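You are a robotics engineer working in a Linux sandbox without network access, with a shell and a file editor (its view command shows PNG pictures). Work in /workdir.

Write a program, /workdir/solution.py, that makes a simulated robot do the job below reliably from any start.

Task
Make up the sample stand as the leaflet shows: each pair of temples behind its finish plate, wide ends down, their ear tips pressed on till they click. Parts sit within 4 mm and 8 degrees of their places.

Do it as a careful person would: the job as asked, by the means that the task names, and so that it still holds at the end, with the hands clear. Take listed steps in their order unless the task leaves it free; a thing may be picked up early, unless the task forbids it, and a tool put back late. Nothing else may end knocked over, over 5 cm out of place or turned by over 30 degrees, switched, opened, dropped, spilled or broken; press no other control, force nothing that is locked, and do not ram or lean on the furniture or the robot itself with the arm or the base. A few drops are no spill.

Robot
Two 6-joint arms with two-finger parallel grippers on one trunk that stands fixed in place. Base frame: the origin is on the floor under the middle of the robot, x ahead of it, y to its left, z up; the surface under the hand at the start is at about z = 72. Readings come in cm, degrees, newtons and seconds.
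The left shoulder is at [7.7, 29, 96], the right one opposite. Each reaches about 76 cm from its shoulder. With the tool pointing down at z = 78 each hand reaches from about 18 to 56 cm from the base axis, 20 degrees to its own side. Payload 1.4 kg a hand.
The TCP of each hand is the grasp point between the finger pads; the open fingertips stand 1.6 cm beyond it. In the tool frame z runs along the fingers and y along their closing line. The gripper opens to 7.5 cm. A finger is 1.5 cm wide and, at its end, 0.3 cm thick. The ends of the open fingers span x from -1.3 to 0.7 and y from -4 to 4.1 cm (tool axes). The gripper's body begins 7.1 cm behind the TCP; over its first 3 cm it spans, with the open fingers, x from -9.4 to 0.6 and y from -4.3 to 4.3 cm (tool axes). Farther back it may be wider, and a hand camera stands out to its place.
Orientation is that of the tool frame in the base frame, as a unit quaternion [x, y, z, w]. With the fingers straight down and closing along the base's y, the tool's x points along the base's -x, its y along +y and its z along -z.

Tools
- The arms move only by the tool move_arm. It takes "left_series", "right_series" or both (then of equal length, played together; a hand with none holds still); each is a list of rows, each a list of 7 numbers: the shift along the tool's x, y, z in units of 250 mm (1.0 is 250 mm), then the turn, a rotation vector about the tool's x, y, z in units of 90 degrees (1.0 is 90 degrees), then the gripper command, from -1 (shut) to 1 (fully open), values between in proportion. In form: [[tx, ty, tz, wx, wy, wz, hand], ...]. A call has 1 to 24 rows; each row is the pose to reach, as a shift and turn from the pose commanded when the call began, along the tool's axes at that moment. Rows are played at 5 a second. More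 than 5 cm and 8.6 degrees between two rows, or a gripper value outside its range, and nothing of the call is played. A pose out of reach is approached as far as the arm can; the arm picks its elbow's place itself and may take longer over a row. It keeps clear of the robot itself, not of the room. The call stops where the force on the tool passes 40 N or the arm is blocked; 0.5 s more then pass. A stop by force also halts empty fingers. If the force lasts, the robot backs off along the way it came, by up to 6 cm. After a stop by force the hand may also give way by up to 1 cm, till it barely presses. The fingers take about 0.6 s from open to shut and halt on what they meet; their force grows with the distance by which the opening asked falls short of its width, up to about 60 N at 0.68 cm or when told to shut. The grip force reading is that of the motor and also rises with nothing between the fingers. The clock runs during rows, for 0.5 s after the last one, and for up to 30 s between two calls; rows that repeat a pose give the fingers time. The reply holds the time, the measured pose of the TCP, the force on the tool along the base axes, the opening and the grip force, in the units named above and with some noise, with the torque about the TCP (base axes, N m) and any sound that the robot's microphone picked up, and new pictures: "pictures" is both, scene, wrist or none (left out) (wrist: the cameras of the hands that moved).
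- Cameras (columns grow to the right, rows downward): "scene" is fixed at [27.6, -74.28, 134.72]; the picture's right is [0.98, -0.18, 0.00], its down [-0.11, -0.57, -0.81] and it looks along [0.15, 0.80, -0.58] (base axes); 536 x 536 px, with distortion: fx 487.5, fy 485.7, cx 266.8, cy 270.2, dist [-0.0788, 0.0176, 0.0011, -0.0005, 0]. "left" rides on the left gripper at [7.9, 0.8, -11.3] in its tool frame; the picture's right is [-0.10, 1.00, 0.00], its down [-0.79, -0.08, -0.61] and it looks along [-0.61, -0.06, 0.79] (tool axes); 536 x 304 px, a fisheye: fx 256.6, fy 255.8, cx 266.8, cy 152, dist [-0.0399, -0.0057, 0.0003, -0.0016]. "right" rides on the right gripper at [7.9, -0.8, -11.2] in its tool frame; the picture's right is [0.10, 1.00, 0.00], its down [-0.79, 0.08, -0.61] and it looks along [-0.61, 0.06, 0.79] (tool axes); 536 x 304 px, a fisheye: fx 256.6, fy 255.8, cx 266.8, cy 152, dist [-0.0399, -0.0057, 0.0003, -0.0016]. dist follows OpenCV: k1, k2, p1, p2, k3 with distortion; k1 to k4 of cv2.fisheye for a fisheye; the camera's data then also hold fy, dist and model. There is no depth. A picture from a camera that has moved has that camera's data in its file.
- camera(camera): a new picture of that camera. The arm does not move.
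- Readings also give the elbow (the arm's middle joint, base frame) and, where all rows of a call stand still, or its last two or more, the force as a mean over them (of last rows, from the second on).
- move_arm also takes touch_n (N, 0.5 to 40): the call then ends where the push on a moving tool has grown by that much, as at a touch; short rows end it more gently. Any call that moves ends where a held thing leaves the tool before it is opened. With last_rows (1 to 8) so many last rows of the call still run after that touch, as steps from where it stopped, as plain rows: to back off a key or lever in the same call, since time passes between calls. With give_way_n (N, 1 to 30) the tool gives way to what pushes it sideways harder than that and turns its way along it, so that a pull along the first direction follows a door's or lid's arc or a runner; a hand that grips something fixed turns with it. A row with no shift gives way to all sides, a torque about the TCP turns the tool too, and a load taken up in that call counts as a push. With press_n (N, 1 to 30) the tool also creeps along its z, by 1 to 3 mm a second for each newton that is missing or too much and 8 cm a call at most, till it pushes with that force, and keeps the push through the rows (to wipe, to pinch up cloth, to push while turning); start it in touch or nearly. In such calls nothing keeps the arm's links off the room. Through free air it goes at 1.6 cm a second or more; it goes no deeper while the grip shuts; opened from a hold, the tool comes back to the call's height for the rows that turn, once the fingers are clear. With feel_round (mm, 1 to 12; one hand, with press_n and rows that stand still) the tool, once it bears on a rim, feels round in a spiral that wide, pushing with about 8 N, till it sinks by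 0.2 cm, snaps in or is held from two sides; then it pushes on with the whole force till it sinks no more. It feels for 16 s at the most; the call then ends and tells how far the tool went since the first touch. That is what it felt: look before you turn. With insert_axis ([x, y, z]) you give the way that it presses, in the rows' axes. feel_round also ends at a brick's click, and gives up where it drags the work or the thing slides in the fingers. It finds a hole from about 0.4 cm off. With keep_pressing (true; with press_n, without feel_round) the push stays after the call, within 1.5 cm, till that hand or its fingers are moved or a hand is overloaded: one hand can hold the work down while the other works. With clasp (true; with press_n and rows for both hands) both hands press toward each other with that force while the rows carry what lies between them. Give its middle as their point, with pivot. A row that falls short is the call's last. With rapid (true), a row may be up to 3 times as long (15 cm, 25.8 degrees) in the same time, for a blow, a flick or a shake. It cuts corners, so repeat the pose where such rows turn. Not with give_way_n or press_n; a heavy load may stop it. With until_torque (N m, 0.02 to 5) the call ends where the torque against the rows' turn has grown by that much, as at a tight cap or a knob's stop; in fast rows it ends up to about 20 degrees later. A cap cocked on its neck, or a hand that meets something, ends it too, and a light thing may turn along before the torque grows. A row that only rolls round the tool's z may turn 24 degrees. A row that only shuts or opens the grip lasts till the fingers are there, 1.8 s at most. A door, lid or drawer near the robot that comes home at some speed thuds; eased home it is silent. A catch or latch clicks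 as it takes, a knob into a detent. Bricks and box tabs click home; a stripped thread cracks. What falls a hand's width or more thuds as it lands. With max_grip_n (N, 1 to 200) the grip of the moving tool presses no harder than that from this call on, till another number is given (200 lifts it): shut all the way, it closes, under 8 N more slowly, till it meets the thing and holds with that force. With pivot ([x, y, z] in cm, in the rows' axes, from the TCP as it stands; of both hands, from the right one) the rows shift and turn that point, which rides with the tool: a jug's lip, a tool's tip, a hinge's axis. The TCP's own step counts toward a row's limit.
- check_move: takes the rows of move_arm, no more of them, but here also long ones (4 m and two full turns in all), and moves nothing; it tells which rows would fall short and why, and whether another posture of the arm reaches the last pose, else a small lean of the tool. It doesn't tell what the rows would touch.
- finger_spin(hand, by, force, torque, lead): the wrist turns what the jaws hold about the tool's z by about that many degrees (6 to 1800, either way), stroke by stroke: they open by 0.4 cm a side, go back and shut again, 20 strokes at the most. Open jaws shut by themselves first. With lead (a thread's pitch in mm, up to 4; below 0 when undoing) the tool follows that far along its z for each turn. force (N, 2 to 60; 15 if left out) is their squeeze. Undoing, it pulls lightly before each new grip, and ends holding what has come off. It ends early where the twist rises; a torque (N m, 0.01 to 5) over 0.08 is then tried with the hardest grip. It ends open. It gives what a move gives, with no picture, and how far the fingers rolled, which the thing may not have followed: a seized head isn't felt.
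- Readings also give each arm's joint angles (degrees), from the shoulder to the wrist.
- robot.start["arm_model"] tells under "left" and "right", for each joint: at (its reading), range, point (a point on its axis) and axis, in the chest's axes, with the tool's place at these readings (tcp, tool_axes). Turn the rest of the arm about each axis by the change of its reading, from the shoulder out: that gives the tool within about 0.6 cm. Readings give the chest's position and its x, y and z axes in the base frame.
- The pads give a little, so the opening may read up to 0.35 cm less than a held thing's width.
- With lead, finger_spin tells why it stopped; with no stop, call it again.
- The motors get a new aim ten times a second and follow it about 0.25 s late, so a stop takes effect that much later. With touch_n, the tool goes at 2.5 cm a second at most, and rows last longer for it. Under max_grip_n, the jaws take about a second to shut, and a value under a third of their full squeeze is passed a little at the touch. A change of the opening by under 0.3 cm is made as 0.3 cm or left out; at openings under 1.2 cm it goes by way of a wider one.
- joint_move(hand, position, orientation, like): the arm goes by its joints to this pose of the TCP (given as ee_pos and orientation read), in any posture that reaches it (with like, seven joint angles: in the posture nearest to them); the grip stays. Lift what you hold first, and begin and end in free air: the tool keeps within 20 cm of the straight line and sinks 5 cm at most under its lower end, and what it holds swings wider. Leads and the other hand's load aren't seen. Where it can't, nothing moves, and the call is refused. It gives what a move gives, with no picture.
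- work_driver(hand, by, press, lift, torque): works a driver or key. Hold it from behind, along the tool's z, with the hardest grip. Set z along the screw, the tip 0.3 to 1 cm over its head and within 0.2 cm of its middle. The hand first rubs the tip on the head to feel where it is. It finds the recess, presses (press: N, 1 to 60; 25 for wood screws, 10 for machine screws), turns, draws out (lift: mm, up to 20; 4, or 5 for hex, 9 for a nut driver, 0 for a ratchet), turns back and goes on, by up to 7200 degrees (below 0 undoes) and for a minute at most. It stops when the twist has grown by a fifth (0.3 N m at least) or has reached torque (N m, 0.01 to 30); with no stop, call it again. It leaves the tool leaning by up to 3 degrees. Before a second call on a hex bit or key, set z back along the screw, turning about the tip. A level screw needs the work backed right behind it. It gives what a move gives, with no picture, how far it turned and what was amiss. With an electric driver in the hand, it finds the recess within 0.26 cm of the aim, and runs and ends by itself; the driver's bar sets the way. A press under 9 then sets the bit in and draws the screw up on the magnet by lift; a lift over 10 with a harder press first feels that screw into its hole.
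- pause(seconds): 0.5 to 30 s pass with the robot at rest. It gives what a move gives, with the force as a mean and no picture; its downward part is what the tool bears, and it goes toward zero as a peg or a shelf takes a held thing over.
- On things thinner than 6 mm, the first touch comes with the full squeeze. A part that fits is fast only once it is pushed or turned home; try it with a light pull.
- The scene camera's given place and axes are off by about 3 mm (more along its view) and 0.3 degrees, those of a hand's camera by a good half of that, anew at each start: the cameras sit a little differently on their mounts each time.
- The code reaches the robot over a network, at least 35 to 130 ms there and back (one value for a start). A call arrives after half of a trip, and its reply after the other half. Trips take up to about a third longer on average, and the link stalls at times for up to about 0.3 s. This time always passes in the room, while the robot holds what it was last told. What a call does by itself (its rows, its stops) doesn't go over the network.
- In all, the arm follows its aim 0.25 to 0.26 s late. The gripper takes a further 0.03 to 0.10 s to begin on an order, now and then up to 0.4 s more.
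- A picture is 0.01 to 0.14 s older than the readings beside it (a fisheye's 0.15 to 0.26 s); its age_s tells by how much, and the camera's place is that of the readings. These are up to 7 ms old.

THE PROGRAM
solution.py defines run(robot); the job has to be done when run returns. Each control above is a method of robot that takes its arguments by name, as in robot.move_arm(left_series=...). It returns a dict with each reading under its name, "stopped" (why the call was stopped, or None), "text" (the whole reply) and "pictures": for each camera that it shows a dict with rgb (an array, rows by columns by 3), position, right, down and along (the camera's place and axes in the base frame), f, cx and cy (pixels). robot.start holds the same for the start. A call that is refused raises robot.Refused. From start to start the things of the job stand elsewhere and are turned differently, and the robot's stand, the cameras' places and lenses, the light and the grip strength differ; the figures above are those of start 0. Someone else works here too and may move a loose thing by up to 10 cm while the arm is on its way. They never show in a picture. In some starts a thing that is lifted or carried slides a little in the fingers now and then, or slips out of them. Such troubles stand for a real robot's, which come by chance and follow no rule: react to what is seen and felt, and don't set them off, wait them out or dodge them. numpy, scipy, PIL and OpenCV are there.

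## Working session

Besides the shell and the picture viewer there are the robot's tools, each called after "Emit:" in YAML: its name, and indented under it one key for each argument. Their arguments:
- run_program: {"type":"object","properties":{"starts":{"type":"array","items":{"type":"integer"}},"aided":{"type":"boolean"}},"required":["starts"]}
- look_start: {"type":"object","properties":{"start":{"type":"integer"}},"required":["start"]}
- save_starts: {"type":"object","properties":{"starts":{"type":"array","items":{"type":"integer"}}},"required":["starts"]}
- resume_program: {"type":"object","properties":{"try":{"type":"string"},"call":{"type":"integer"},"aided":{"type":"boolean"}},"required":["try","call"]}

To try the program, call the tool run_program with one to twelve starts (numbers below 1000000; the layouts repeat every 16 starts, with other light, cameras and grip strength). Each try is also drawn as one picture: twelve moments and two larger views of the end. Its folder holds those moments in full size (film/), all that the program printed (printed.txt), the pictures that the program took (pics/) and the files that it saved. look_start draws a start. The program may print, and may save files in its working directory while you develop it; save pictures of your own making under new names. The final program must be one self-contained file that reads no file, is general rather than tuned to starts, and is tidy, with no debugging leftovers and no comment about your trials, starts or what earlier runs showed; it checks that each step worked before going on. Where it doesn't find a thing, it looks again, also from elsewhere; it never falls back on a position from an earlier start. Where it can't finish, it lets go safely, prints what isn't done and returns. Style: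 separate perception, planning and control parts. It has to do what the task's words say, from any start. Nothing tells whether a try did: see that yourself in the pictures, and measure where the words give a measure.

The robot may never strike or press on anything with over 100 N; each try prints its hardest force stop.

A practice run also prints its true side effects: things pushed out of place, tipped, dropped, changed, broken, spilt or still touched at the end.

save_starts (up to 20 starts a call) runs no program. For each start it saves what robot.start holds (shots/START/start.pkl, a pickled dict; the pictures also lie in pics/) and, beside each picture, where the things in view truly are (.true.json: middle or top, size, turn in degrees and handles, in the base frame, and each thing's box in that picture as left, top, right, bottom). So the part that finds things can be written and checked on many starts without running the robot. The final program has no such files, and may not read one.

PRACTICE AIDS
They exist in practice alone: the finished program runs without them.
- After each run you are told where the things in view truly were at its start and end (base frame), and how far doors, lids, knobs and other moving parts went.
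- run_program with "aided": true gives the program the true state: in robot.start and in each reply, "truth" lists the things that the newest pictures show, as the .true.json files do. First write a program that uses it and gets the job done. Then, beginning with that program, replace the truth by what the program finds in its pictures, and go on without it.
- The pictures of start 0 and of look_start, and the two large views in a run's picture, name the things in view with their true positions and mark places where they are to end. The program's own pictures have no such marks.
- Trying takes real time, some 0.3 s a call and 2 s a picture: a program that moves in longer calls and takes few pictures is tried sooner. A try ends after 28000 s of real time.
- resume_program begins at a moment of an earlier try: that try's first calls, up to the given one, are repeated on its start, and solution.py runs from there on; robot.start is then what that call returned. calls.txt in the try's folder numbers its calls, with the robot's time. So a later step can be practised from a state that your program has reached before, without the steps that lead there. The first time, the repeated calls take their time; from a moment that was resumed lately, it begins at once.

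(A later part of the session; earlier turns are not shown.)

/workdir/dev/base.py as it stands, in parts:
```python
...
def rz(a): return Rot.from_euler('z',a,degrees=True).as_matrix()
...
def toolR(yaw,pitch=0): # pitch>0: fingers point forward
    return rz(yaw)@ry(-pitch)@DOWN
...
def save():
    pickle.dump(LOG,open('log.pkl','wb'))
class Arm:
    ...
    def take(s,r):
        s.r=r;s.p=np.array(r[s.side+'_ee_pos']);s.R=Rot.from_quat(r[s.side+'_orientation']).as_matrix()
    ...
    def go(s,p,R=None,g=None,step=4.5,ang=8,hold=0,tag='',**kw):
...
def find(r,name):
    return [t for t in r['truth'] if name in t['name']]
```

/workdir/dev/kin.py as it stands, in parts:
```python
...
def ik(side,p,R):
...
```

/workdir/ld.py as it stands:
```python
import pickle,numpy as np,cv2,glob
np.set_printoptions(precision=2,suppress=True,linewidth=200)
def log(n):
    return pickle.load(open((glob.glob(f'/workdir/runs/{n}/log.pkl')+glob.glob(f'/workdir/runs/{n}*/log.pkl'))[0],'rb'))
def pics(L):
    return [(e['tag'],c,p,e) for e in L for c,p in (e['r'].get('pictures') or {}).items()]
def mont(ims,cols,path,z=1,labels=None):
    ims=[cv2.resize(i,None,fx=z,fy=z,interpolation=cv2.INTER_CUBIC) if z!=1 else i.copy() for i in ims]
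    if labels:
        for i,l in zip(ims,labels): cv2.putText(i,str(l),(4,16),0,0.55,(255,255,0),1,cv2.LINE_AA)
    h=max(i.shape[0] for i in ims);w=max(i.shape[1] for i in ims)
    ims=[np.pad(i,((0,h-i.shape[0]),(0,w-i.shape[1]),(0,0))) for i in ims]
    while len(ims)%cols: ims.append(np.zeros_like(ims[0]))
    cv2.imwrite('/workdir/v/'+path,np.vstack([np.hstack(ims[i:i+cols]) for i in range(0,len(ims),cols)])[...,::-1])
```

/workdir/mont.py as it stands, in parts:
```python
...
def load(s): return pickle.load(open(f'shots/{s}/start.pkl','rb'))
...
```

View /workdir/v/a.png

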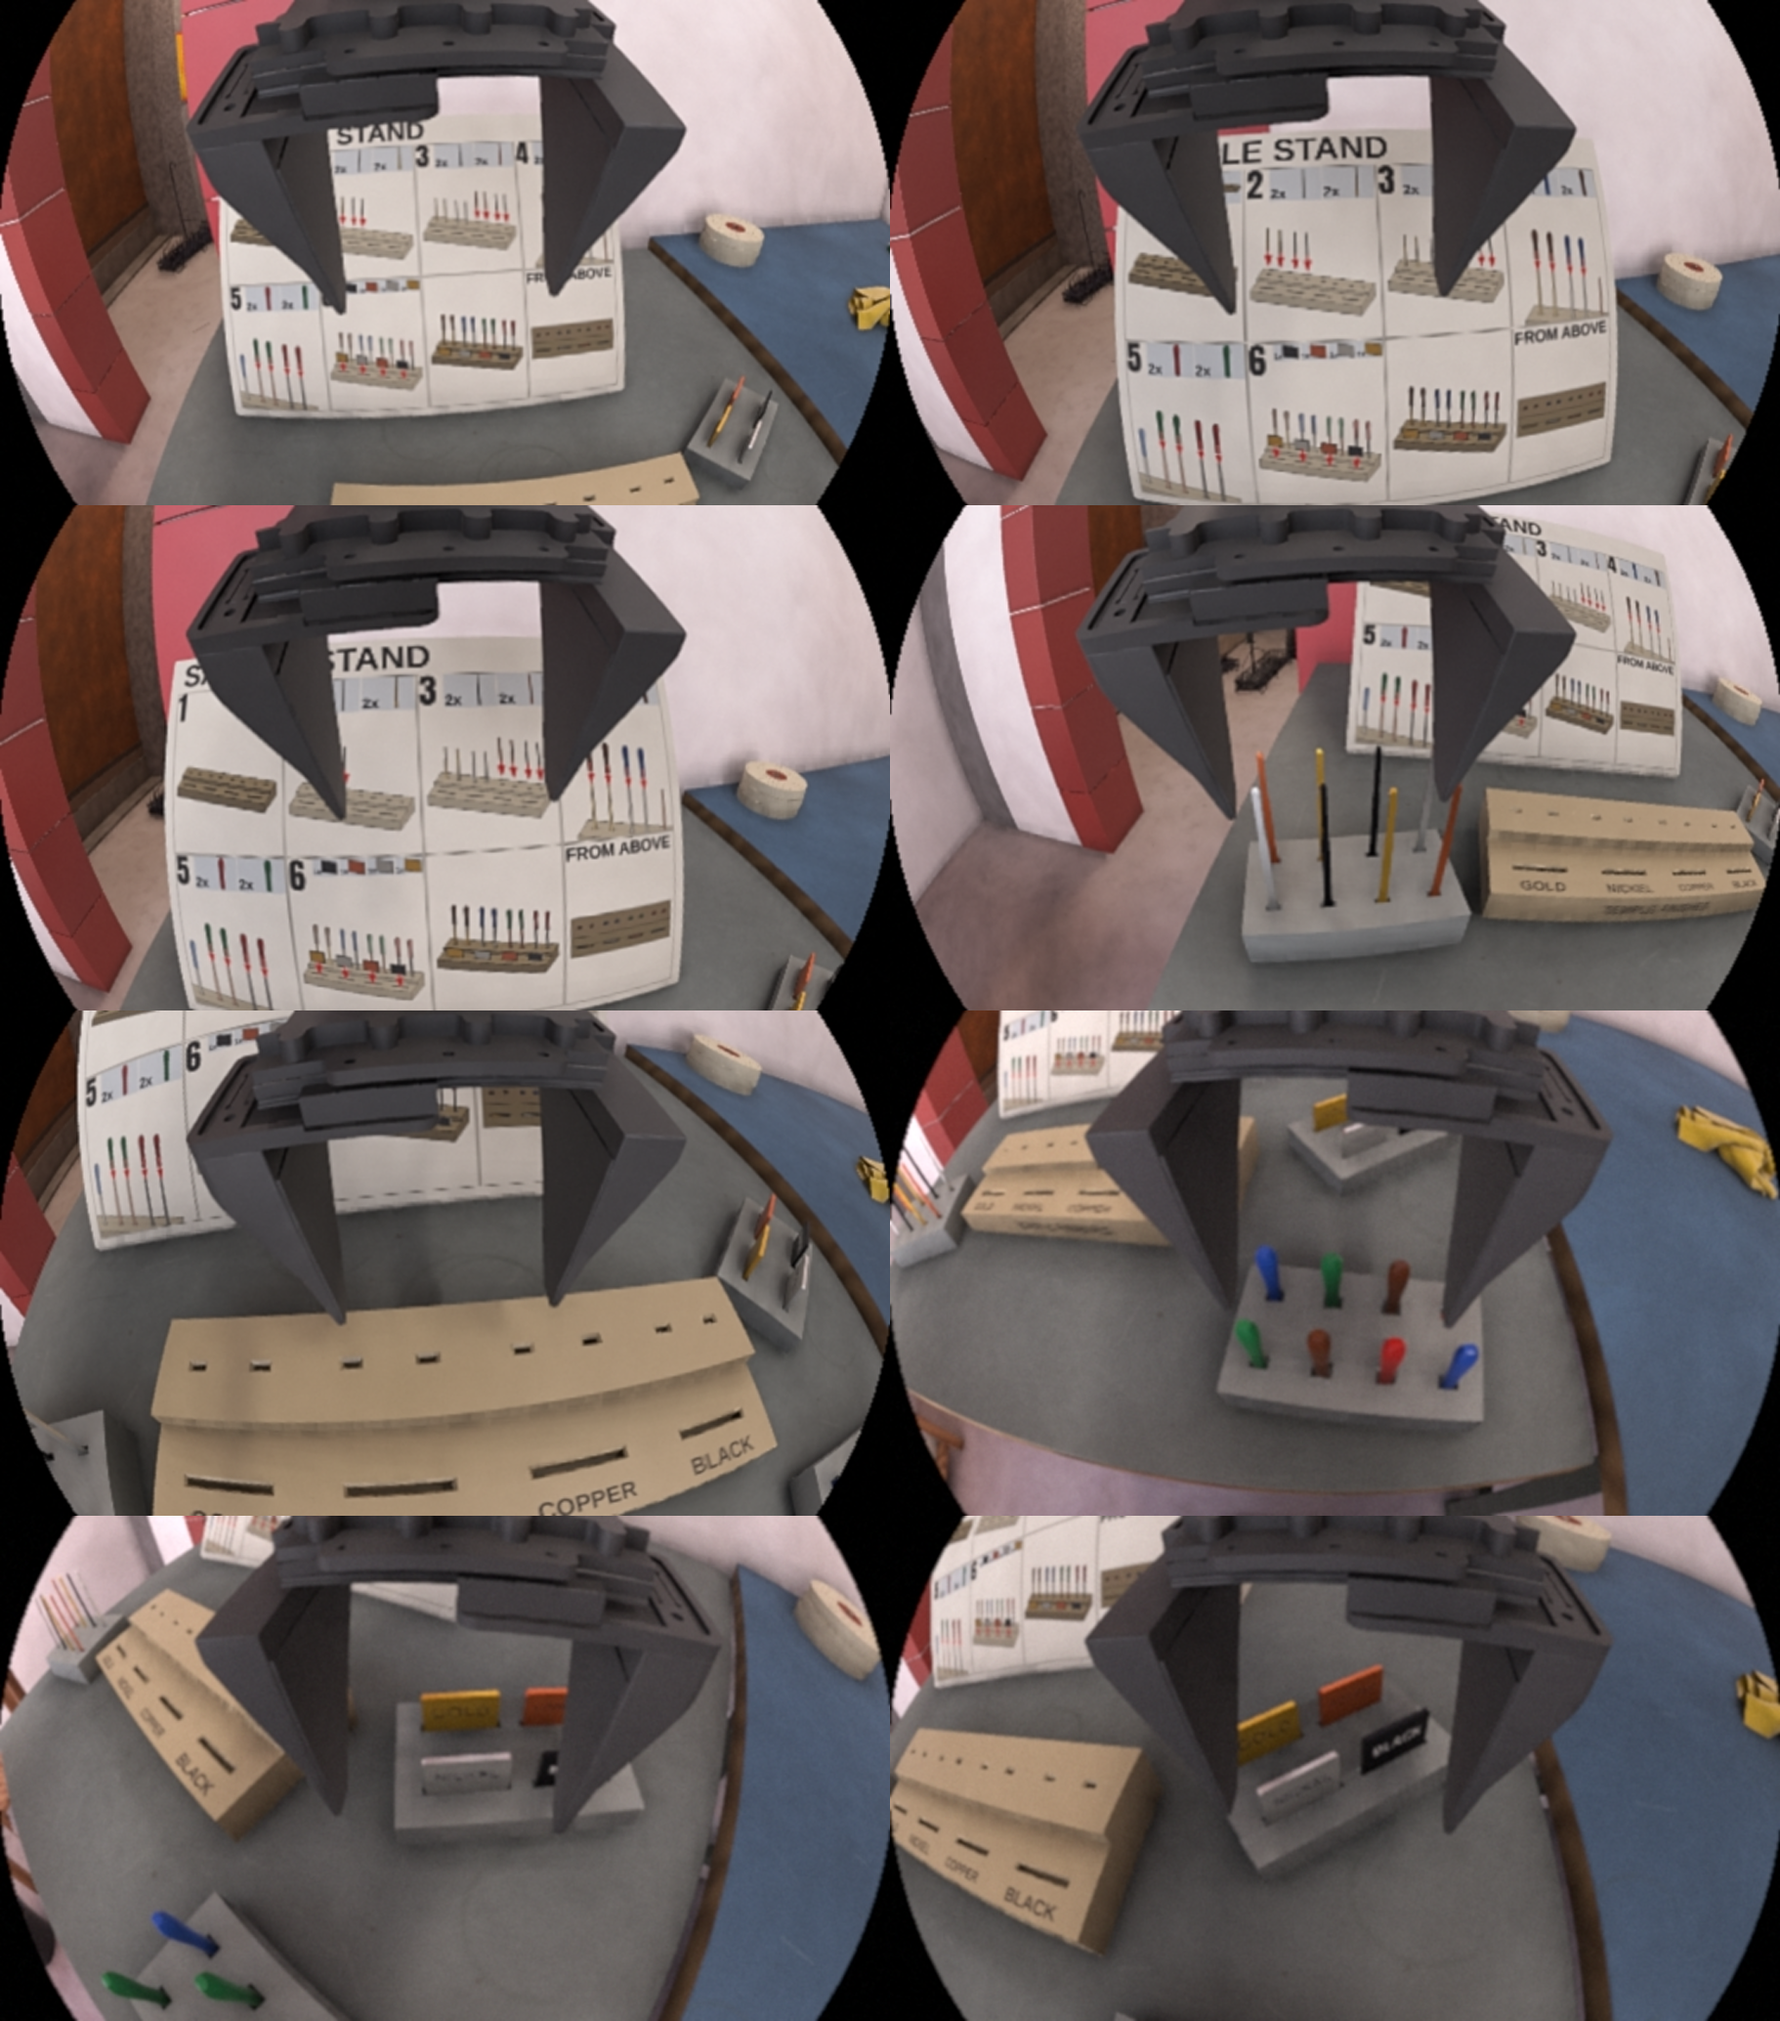

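```bash
cd /workdir && cat > dev/e5.py <<'EOF'
def run(robot):
    L=Arm(robot,'left');T=robot.start['truth']
    def jm(A,p,Rr):
        r=robot.joint_move(hand=A.side,position=[float(x) for x in p],orientation=[float(x) for x in Rot.from_matrix(Rr).as_quat()])
        A.cp,A.cR=np.array(p,float),Rr;A.take(r)
    try:
        st=find(robot.start,'stand')[0];c=np.array(st['centre']);Rs=rz(st['yaw'])
        p=c+Rs@[-8,2.6,0];p[2]=72+4.5
        for yaw in (st['yaw'],st['yaw']+180):
            R=toolR(yaw,10);print(yaw,ik('left',p,R))
        R=toolR(st['yaw'],10)
        jm(L,p+[-3,0,12],R)
        L.go(p+[0,0,5],hold=3,tag='above',pictures='both');print(find(L.r,'stand'))
        st=find(L.r,'stand')[0];c=np.array(st['centre']);Rs=rz(st['yaw']);p=c+Rs@[-8,2.6,0];p[2]=72+4.5
        L.go(p+[0,0,2],toolR(st['yaw'],10),hold=3,tag='above',pictures='both');print(find(L.r,'stand'))
        L.go(p+[0,0,0],hold=3,step=1,tag='down',pictures='both');print(find(L.r,'stand'))
        L.go(L.cp,g=-1,hold=5,tag='shut',pictures='both');print(find(L.r,'stand'))
        L.go(L.cp+[-6,0,0],step=1,hold=3,tag='drag',pictures='both');print(find(L.r,'stand'))
        L.go(L.cp+[-5,0,0],rz(40)@L.cR,step=1,ang=3,hold=3,tag='turn',pictures='both');print(find(L.r,'stand'))
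        L.go(L.cp,g=1,hold=4);L.go(L.cp+[0,0,12],hold=2,pictures='both');print(find(L.r,'stand'))
    finally: save()
EOF
cat dev/base.py dev/kin.py dev/e5.py > solution.py
```

```text
(no output)
```

Emit:
run_program:
  starts: [2]
  aided: true

```text
start 2: the program ran to its end; ended at 18 s after 9 calls; force stops 0; side effects: none; picture: runs/010_start2/film.png
truly, at the start (base frame, cm): sample stand middle [47.5, 1.9, 73.9], turned -78.0 degrees; gold finish plate middle [61.4, -21.5, 74.8], turned -109.0 degrees; gold temple middle [51.1, 28.6, 78.4], turned -85.0 degrees; gold temple middle [47.4, 25.0, 78.4], turned -85.0 degrees; nickel finish plate middle [57.6, -20.2, 74.8], turned -109.0 degrees; nickel temple middle [47.2, 31.5, 78.4], turned -85.0 degrees; nickel temple middle [51.6, 22.2, 78.4], turned -85.0 degrees; copper finish plate middle [59.6, -26.6, 74.8], turned -109.0 degrees; copper temple middle [47.6, 21.9, 78.4], turned -85.0 degrees; copper temple middle [50.8, 31.8, 78.4], turned -85.0 degrees; black finish plate middle [55.8, -25.3, 74.8], turned -109.0 degrees; black temple middle [51.4, 25.4, 78.4], turned -85.0 degrees; black temple middle [47.4, 28.3, 78.4], turned -85.0 degrees; brown ear tip middle [43.1, -21.1, 76.0], turned -82.0 degrees; brown ear tip middle [47.5, -23.7, 76.0], turned -82.0 degrees; blue ear tip middle [46.6, -17.4, 76.0], turned -82.0 degrees
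truly, at the end (base frame, cm): sample stand middle [43.1, 1.1, 73.9], turned -55.0 degrees; gold finish plate middle [61.4, -21.5, 74.8], turned -109.0 degrees; gold temple middle [51.1, 28.6, 78.4], turned -85.0 degrees; gold temple middle [47.4, 25.0, 78.4], turned -85.0 degrees; nickel finish plate middle [57.6, -20.2, 74.8], turned -109.0 degrees; nickel temple middle [47.2, 31.5, 78.4], turned -85.0 degrees; nickel temple middle [51.6, 22.2, 78.4], turned -85.0 degrees; copper finish plate middle [59.6, -26.6, 74.8], turned -109.0 degrees; copper temple middle [47.6, 21.9, 78.4], turned -85.0 degrees; copper temple middle [50.8, 31.8, 78.4], turned -85.0 degrees; black finish plate middle [55.8, -25.3, 74.8], turned -109.0 degrees; black temple middle [51.4, 25.4, 78.4], turned -85.0 degrees; black temple middle [47.4, 28.3, 78.4], turned -85.0 degrees; brown ear tip middle [43.1, -21.1, 76.0], turned -82.0 degrees; brown ear tip middle [47.5, -23.7, 76.0], turned -82.0 degrees; blue ear tip middle [46.6, -17.4, 76.0], turned -82.0 degrees
-78.0 [ 26.36  55.25  71.99  46.52  82.17 -51.21]
102.0 [ 23.53  54.83  72.79  58.23  98.12 125.94]
above left cmd [48.38 10.27 81.5 ] err [-0.5   0.28  0.08] rot [0.8  0.52 0.44] F [-7.6, 4.2, -0.2] w 7.52 t 2.9 None
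[{'name': 'sample stand', 'centre': [47.5, 1.9, 73.9], 'size': [29.2, 10.4, 3.8], 'yaw': -78.0, 'tilt': 0, 'foot_top_z': [72.0, 75.8]}]
above left cmd [48.38 10.27 78.5 ] err [ 0.32 -0.2   1.02] rot [ 0.07 -1.1   0.49] F [-0.8, 0.2, 1.9] w 7.52 t 4.4 None
[{'name': 'sample stand', 'centre': [47.5, 1.9, 73.9], 'size': [29.2, 10.4, 3.8], 'yaw': -78.0, 'tilt': 0, 'foot_top_z': [72.0, 75.8]}]
down left cmd [48.38 10.27 76.5 ] err [ 0.36 -0.24  1.11] rot [ 0.   -1.19  0.49] F [-0.7, 0.3, 2.9] w 7.52 t 6.0 None
[{'name': 'sample stand', 'centre': [47.5, 1.9, 73.9], 'size': [29.2, 10.4, 3.8], 'yaw': -78.0, 'tilt': 0, 'foot_top_z': [72.0, 75.8]}]
shut left cmd [48.38 10.27 76.5 ] err [-0.14 -0.26  0.99] rot [-0.2   0.01  0.46] F [-0.1, -0.8, 3.7] w 5.16 t 8.1 None
[{'name': 'sample stand', 'centre': [47.5, 1.9, 73.9], 'size': [29.2, 10.4, 3.8], 'yaw': -78.0, 'tilt': 0, 'foot_top_z': [72.0, 75.8]}]
drag left cmd [42.38 10.27 76.5 ] err [ 4.37 -0.62  1.46] rot [-3.57 -8.17  1.85] F [15.0, -1.9, 0.5] w 5.16 t 10.5 None
[{'name': 'sample stand', 'centre': [47.0, 1.9, 74.1], 'size': [29.2, 10.4, 3.8], 'yaw': -77.0, 'tilt': 3, 'foot_top_z': [72.0, 76.3]}]
turn left cmd [37.38 10.27 76.5 ] err [ 2.45 -1.53  0.9 ] rot [ -1.74  -5.47 -11.13] F [6.8, -3.4, 2.1] w 5.28 t 14.6 None
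[{'name': 'sample stand', 'centre': [43.2, 1.2, 73.9], 'size': [29.2, 10.4, 3.8], 'yaw': -55.0, 'tilt': 0, 'foot_top_z': [72.0, 75.8]}]
 left cmd [37.38 10.27 76.5 ] err [ 0.87 -0.61  0.36] rot [-1.11 -1.91 -1.21] F [1.0, 0.0, 1.8] w 7.48 t 16.4 None
 left cmd [37.38 10.27 88.5 ] err [-0.16  0.07 -0.26] rot [ 0.26  0.19 -0.32] F [0.1, 0.5, -1.5] w 7.48 t 18.1 None
[{'name': 'sample stand', 'centre': [43.1, 1.1, 73.9], 'size': [29.2, 10.4, 3.8], 'yaw': -55.0, 'tilt': 0, 'foot_top_z': [72.0, 75.8]}]
```

```bash
cd /workdir && sed -i 's/L.go(L.cp+\[-5,0,0\],rz(40)@L.cR/L.go(L.cp+[-10,-3,0],rz(55)@L.cR/' dev/e5.py && cat dev/base.py dev/kin.py dev/e5.py > solution.py
```

```text
(no output)
```

Emit:
run_program:
  starts: [2]
  aided: true

```text
start 2: the program ran to its end; ended at 19 s after 9 calls; force stops 0; side effects: none; picture: runs/011_start2/film.png
truly, at the start (base frame, cm): sample stand middle [47.5, 1.9, 73.9], turned -78.0 degrees; gold finish plate middle [61.4, -21.5, 74.8], turned -109.0 degrees; gold temple middle [51.1, 28.6, 78.4], turned -85.0 degrees; gold temple middle [47.4, 25.0, 78.4], turned -85.0 degrees; nickel finish plate middle [57.6, -20.2, 74.8], turned -109.0 degrees; nickel temple middle [47.2, 31.5, 78.4], turned -85.0 degrees; nickel temple middle [51.6, 22.2, 78.4], turned -85.0 degrees; copper finish plate middle [59.6, -26.6, 74.8], turned -109.0 degrees; copper temple middle [47.6, 21.9, 78.4], turned -85.0 degrees; copper temple middle [50.8, 31.8, 78.4], turned -85.0 degrees; black finish plate middle [55.8, -25.3, 74.8], turned -109.0 degrees; black temple middle [51.4, 25.4, 78.4], turned -85.0 degrees; black temple middle [47.4, 28.3, 78.4], turned -85.0 degrees; brown ear tip middle [43.1, -21.1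, 76.0], turned -82.0 degrees; brown ear tip middle [47.5, -23.7, 76.0], turned -82.0 degrees; blue ear tip middle [46.6, -17.4, 76.0], turned -82.0 degrees
truly, at the end (base frame, cm): sample stand middle [40.8, -0.1, 73.9], turned -38.0 degrees; gold finish plate middle [61.4, -21.5, 74.8], turned -109.0 degrees; gold temple middle [51.1, 28.6, 78.4], turned -85.0 degrees; gold temple middle [47.4, 25.0, 78.4], turned -85.0 degrees; nickel finish plate middle [57.6, -20.2, 74.8], turned -109.0 degrees; nickel temple middle [47.2, 31.5, 78.4], turned -85.0 degrees; nickel temple middle [51.6, 22.2, 78.4], turned -85.0 degrees; copper finish plate middle [59.6, -26.6, 74.8], turned -109.0 degrees; copper temple middle [47.6, 21.9, 78.4], turned -85.0 degrees; copper temple middle [50.8, 31.8, 78.4], turned -85.0 degrees; black finish plate middle [55.8, -25.3, 74.8], turned -109.0 degrees; black temple middle [51.4, 25.4, 78.4], turned -85.0 degrees; black temple middle [47.4, 28.3, 78.4], turned -85.0 degrees; brown ear tip middle [43.1, -21.1, 76.0], turned -82.0 degrees; brown ear tip middle [47.5, -23.7, 76.0], turned -82.0 degrees; blue ear tip middle [46.6, -17.4, 76.0], turned -82.0 degrees
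-78.0 [ 26.36  55.25  71.99  46.52  82.17 -51.21]
102.0 [ 23.53  54.83  72.79  58.23  98.12 125.94]
above left cmd [48.38 10.27 81.5 ] err [-0.5   0.28  0.08] rot [0.8  0.52 0.44] F [-7.6, 4.2, -0.2] w 7.52 t 2.9 None
[{'name': 'sample stand', 'centre': [47.5, 1.9, 73.9], 'size': [29.2, 10.4, 3.8], 'yaw': -78.0, 'tilt': 0, 'foot_top_z': [72.0, 75.8]}]
above left cmd [48.38 10.27 78.5 ] err [ 0.32 -0.2   1.02] rot [ 0.07 -1.1   0.49] F [-0.8, 0.2, 1.9] w 7.52 t 4.4 None
[{'name': 'sample stand', 'centre': [47.5, 1.9, 73.9], 'size': [29.2, 10.4, 3.8], 'yaw': -78.0, 'tilt': 0, 'foot_top_z': [72.0, 75.8]}]
down left cmd [48.38 10.27 76.5 ] err [ 0.38 -0.24  1.13] rot [ 0.   -1.19  0.49] F [-0.6, 0.2, 2.8] w 7.52 t 6.0 None
[{'name': 'sample stand', 'centre': [47.5, 1.9, 73.9], 'size': [29.2, 10.4, 3.8], 'yaw': -78.0, 'tilt': 0, 'foot_top_z': [72.0, 75.8]}]
shut left cmd [48.38 10.27 76.5 ] err [-0.12 -0.26  0.99] rot [-0.12 -0.06  0.56] F [-0.1, -0.8, 4.0] w 5.16 t 8.1 None
[{'name': 'sample stand', 'centre': [47.5, 1.9, 73.9], 'size': [29.2, 10.4, 3.8], 'yaw': -78.0, 'tilt': 0, 'foot_top_z': [72.0, 75.8]}]
drag left cmd [42.38 10.27 76.5 ] err [ 4.36 -0.61  1.44] rot [-3.58 -8.    1.91] F [14.1, -1.3, 0.1] w 5.16 t 10.5 None
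[{'name': 'sample stand', 'centre': [47.0, 1.9, 74.1], 'size': [29.2, 10.4, 3.8], 'yaw': -77.0, 'tilt': 2, 'foot_top_z': [72.0, 76.2]}]
turn left cmd [32.38  7.27 76.5 ] err [ 2.35 -1.39  0.97] rot [ -1.94  -4.97 -10.48] F [8.3, -1.9, 1.8] w 5.24 t 15.6 None
[{'name': 'sample stand', 'centre': [40.8, -0.1, 73.9], 'size': [29.2, 10.4, 3.8], 'yaw': -38.0, 'tilt': 0, 'foot_top_z': [72.0, 75.8]}]
 left cmd [32.38  7.27 76.5 ] err [ 0.42 -0.71  0.57] rot [-1.1  -0.8  -0.83] F [0.1, 0.2, 2.3] w 7.52 t 17.4 None
 left cmd [32.38  7.27 88.5 ] err [-0.36 -0.05 -0.16] rot [ 0.15  0.95 -0.41] F [-0.5, 1.1, -1.8] w 7.52 t 19.1 None
[{'name': 'sample stand', 'centre': [40.8, -0.1, 73.9], 'size': [29.2, 10.4, 3.8], 'yaw': -38.0, 'tilt': 0, 'foot_top_z': [72.0, 75.8]}]
```

```bash
cd /workdir
python3 -c "
from ld import *
ims=[]
for s in (2,22,8,25,11,31):
    P=pics(log('009_start%d'%s))
    ims+=[P[i][2]['rgb'][::-1,::-1] for i in (2,8,11)]
mont(ims,3,'a.png',1)
"
```

```text
(no output)
```

View /workdir/v/a.png

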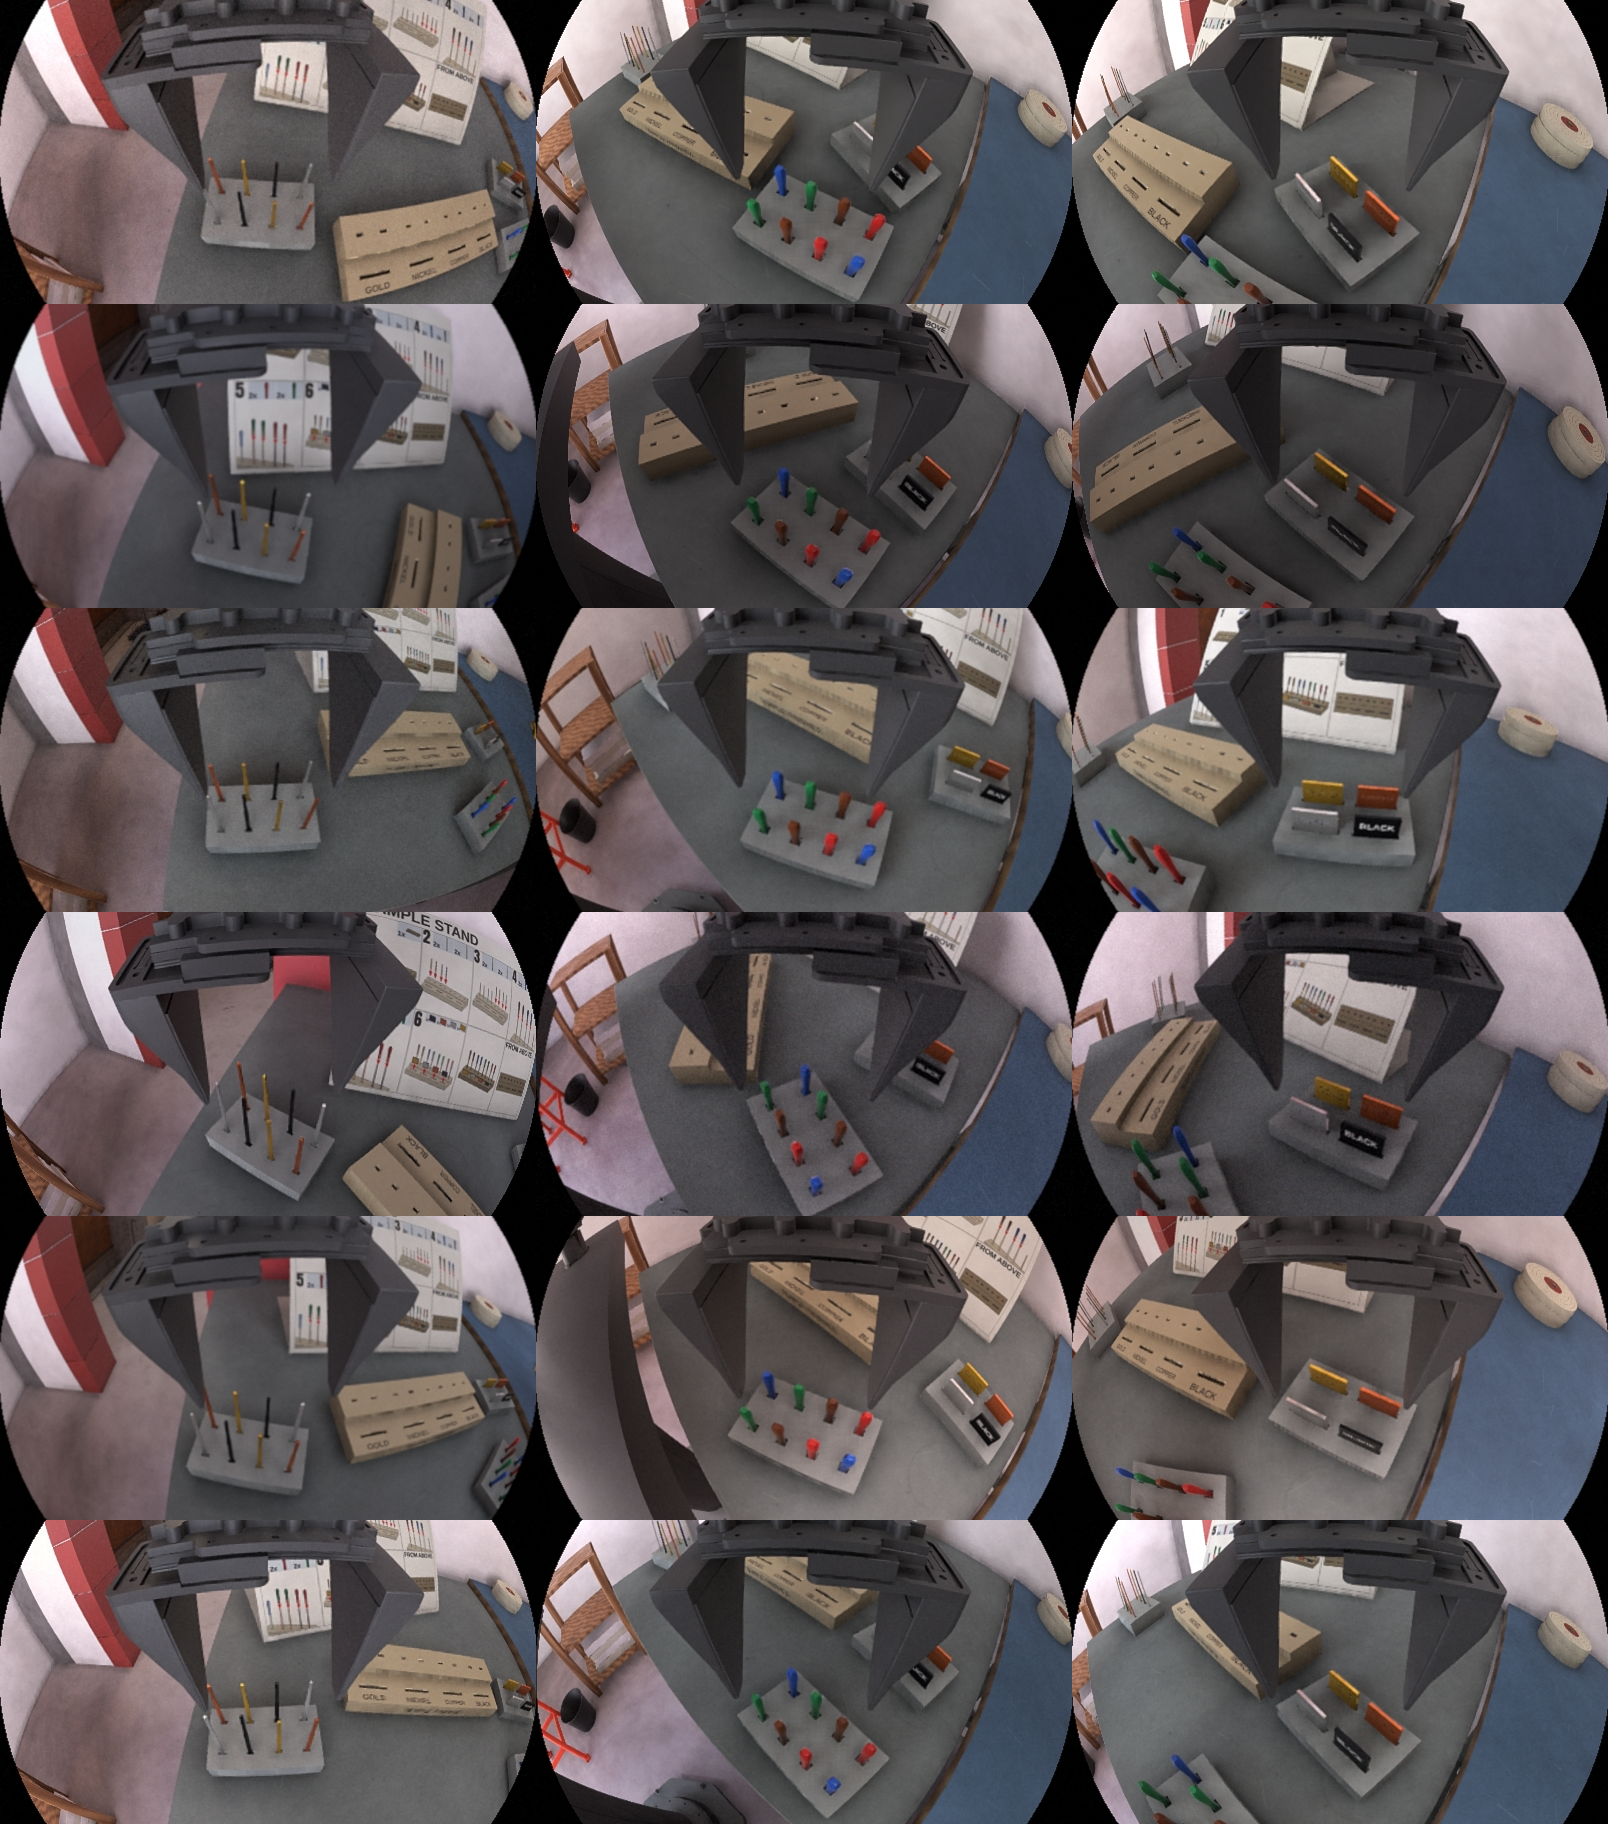

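```bash
cd /workdir && python3 -c "
from ld import *
L=log('009_start2')
e=[e for e in L if e['tag']=='tip' and e['r'].get('pictures')][0]['r']
for k,v in e.items():
    if k=='pictures':
        for kk,vv in v['right'].items():
            if kk!='rgb': print('  ',kk,vv)
    elif k!='truth': print(k,v)
import pickle
s=pickle.load(open('shots/3/start.pkl','rb'));print(s.keys());print(s['arm_model']['left'])
"; python3 -c "
from ld import *
P=pics(log('009_start11'))
import cv2
a=P[2][2]['rgb'][::-1,::-1][130:290,170:350];b=P[8][2]['rgb'][::-1,::-1][130:290,180:360];c=P[11][2]['rgb'][::-1,::-1][130:290,180:360]
P=pics(log('009_start31'))
d=P[3][2]['rgb'][::-1,::-1][110:270,180:360];e=P[9][2]['rgb'][::-1,::-1][130:290,180:360];f=P[12][2]['rgb'][::-1,::-1][130:290,180:360]
mont([a,b,c,d,e,f],3,'a.png',3)
"
```

```text
stopped None
text clock: 22.7
left_ee_pos: [28.04, 52.23, 97.99]
left_orientation: [-0.388, 0.922, 0.001, 0.006]
left_wrist_force: [-4.2, -4.5, -2.1]
left_mean force: [-4.22, -4.15, -2.76]
left_moment: [0.04, -0.02, 0.09]
left_grip_width: 7.52
left_grip_force: 0.1
left_joint angles: [-45.3, 18.1, 0.0, 83.4, 77.8, 89.9, 0.2]
left_elbow: [13.2, 37.3, 121.09]
right_ee_pos: [39.87, -22.14, 93.17]
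right_orientation: [-0.11, 0.994, -0.002, -0.012]
right_wrist_force: [6.9, 1.3, 0.6]
right_mean force: [8.08, 1.52, 1.65]
right_moment: [0.01, 0.07, -0.04]
right_grip_width: 7.52
right_grip_force: 0.0
right_joint angles: [13.0, 28.5, 0.0, 80.0, 72.8, 90.1, 0.5]
right_elbow: [20.19, -26.69, 119.21]
right joints allow a turn about the tool's z of: [120.0, -120.0]
chest position: [-0.01, 0.01, 96.0]
chest axes: [[1.0, 0.0, 0.0], [0.0, 1.0, 0.0], [0.0, 0.0, 1.0]]
clock 22.7
left_ee_pos [28.04, 52.23, 97.99]
left_orientation [-0.388, 0.922, 0.001, 0.006]
left_wrist_force [-4.2, -4.5, -2.1]
left_mean force [-4.22, -4.15, -2.76]
left_moment [0.04, -0.02, 0.09]
left_grip_width 7.52
left_grip_force 0.1
left_joint angles [-45.3, 18.1, 0.0, 83.4, 77.8, 89.9, 0.2]
left_elbow [13.2, 37.3, 121.09]
right_ee_pos [39.87, -22.14, 93.17]
right_orientation [-0.11, 0.994, -0.002, -0.012]
right_wrist_force [6.9, 1.3, 0.6]
right_mean force [8.08, 1.52, 1.65]
right_moment [0.01, 0.07, -0.04]
right_grip_width 7.52
right_grip_force 0.0
right_joint angles [13.0, 28.5, 0.0, 80.0, 72.8, 90.1, 0.5]
right_elbow [20.19, -26.69, 119.21]
right joints allow a turn about the tool's z of [120.0, -120.0]
chest position [-0.01, 0.01, 96.0]
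chest axes [[1.0, 0.0, 0.0], [0.0, 1.0, 0.0], [0.0, 0.0, 1.0]]
   position [ 32.56 -24.57 104.6 ]
   right [-0.31  0.95  0.  ]
   down [0.77 0.25 0.59]
   along [ 0.56  0.19 -0.81]
   f 256.6
   cx 266.8
   cy 152.0
   fy 255.8
   dist [-0.04 -0.01  0.   -0.  ]
   model fisheye
   age_s 0.173
dict_keys(['stopped', 'text', 'clock', 'left_ee_pos', 'left_orientation', 'left_wrist_force', 'left_moment', 'left_grip_width', 'left_grip_force', 'left_joint angles', 'left_elbow', 'right_ee_pos', 'right_orientation', 'right_wrist_force', 'right_moment', 'right_grip_width', 'right_grip_force', 'right_joint angles', 'right_elbow', 'chest position', 'chest axes', 'pictures', 'arm_model'])
{'at': [22.44, 22.4, 0.0, 85.39, 72.03, 90.2, 21.72], 'range': [[-148.0, 173.0], [-88.0, 118.0], [0.0, 0.0], [2.0, 175.0], [-88.0, 88.0], [2.0, 178.0], [-118.0, 118.0]], 'point': [[6.0, 30.0, -4.09], [7.85, 29.23, 0.0], [7.85, 29.23, 0.0], [17.15, 25.39, 24.41], [40.4, 15.79, 22.64], [44.08, 14.27, 15.25], [40.44, 15.79, 11.71]], 'axis': [[0.0, 0.0, -1.0], [0.3818, 0.9243, 0.0], [0.0, 0.0, 0.0], [0.3818, 0.9243, 0.0], [0.3818, 0.9243, 0.0], [0.9243, -0.3818, 0.0032], [-0.0042, -0.002, 1.0]], 'slides': [False, False, False, False, False, False, False], 'tcp': [36.1, 15.87, -1.41], 'tool_axes': [[-0.9999, 0.0125, -0.0042], [0.0125, 0.9999, 0.0021], [0.0042, 0.002, -1.0]]}
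```

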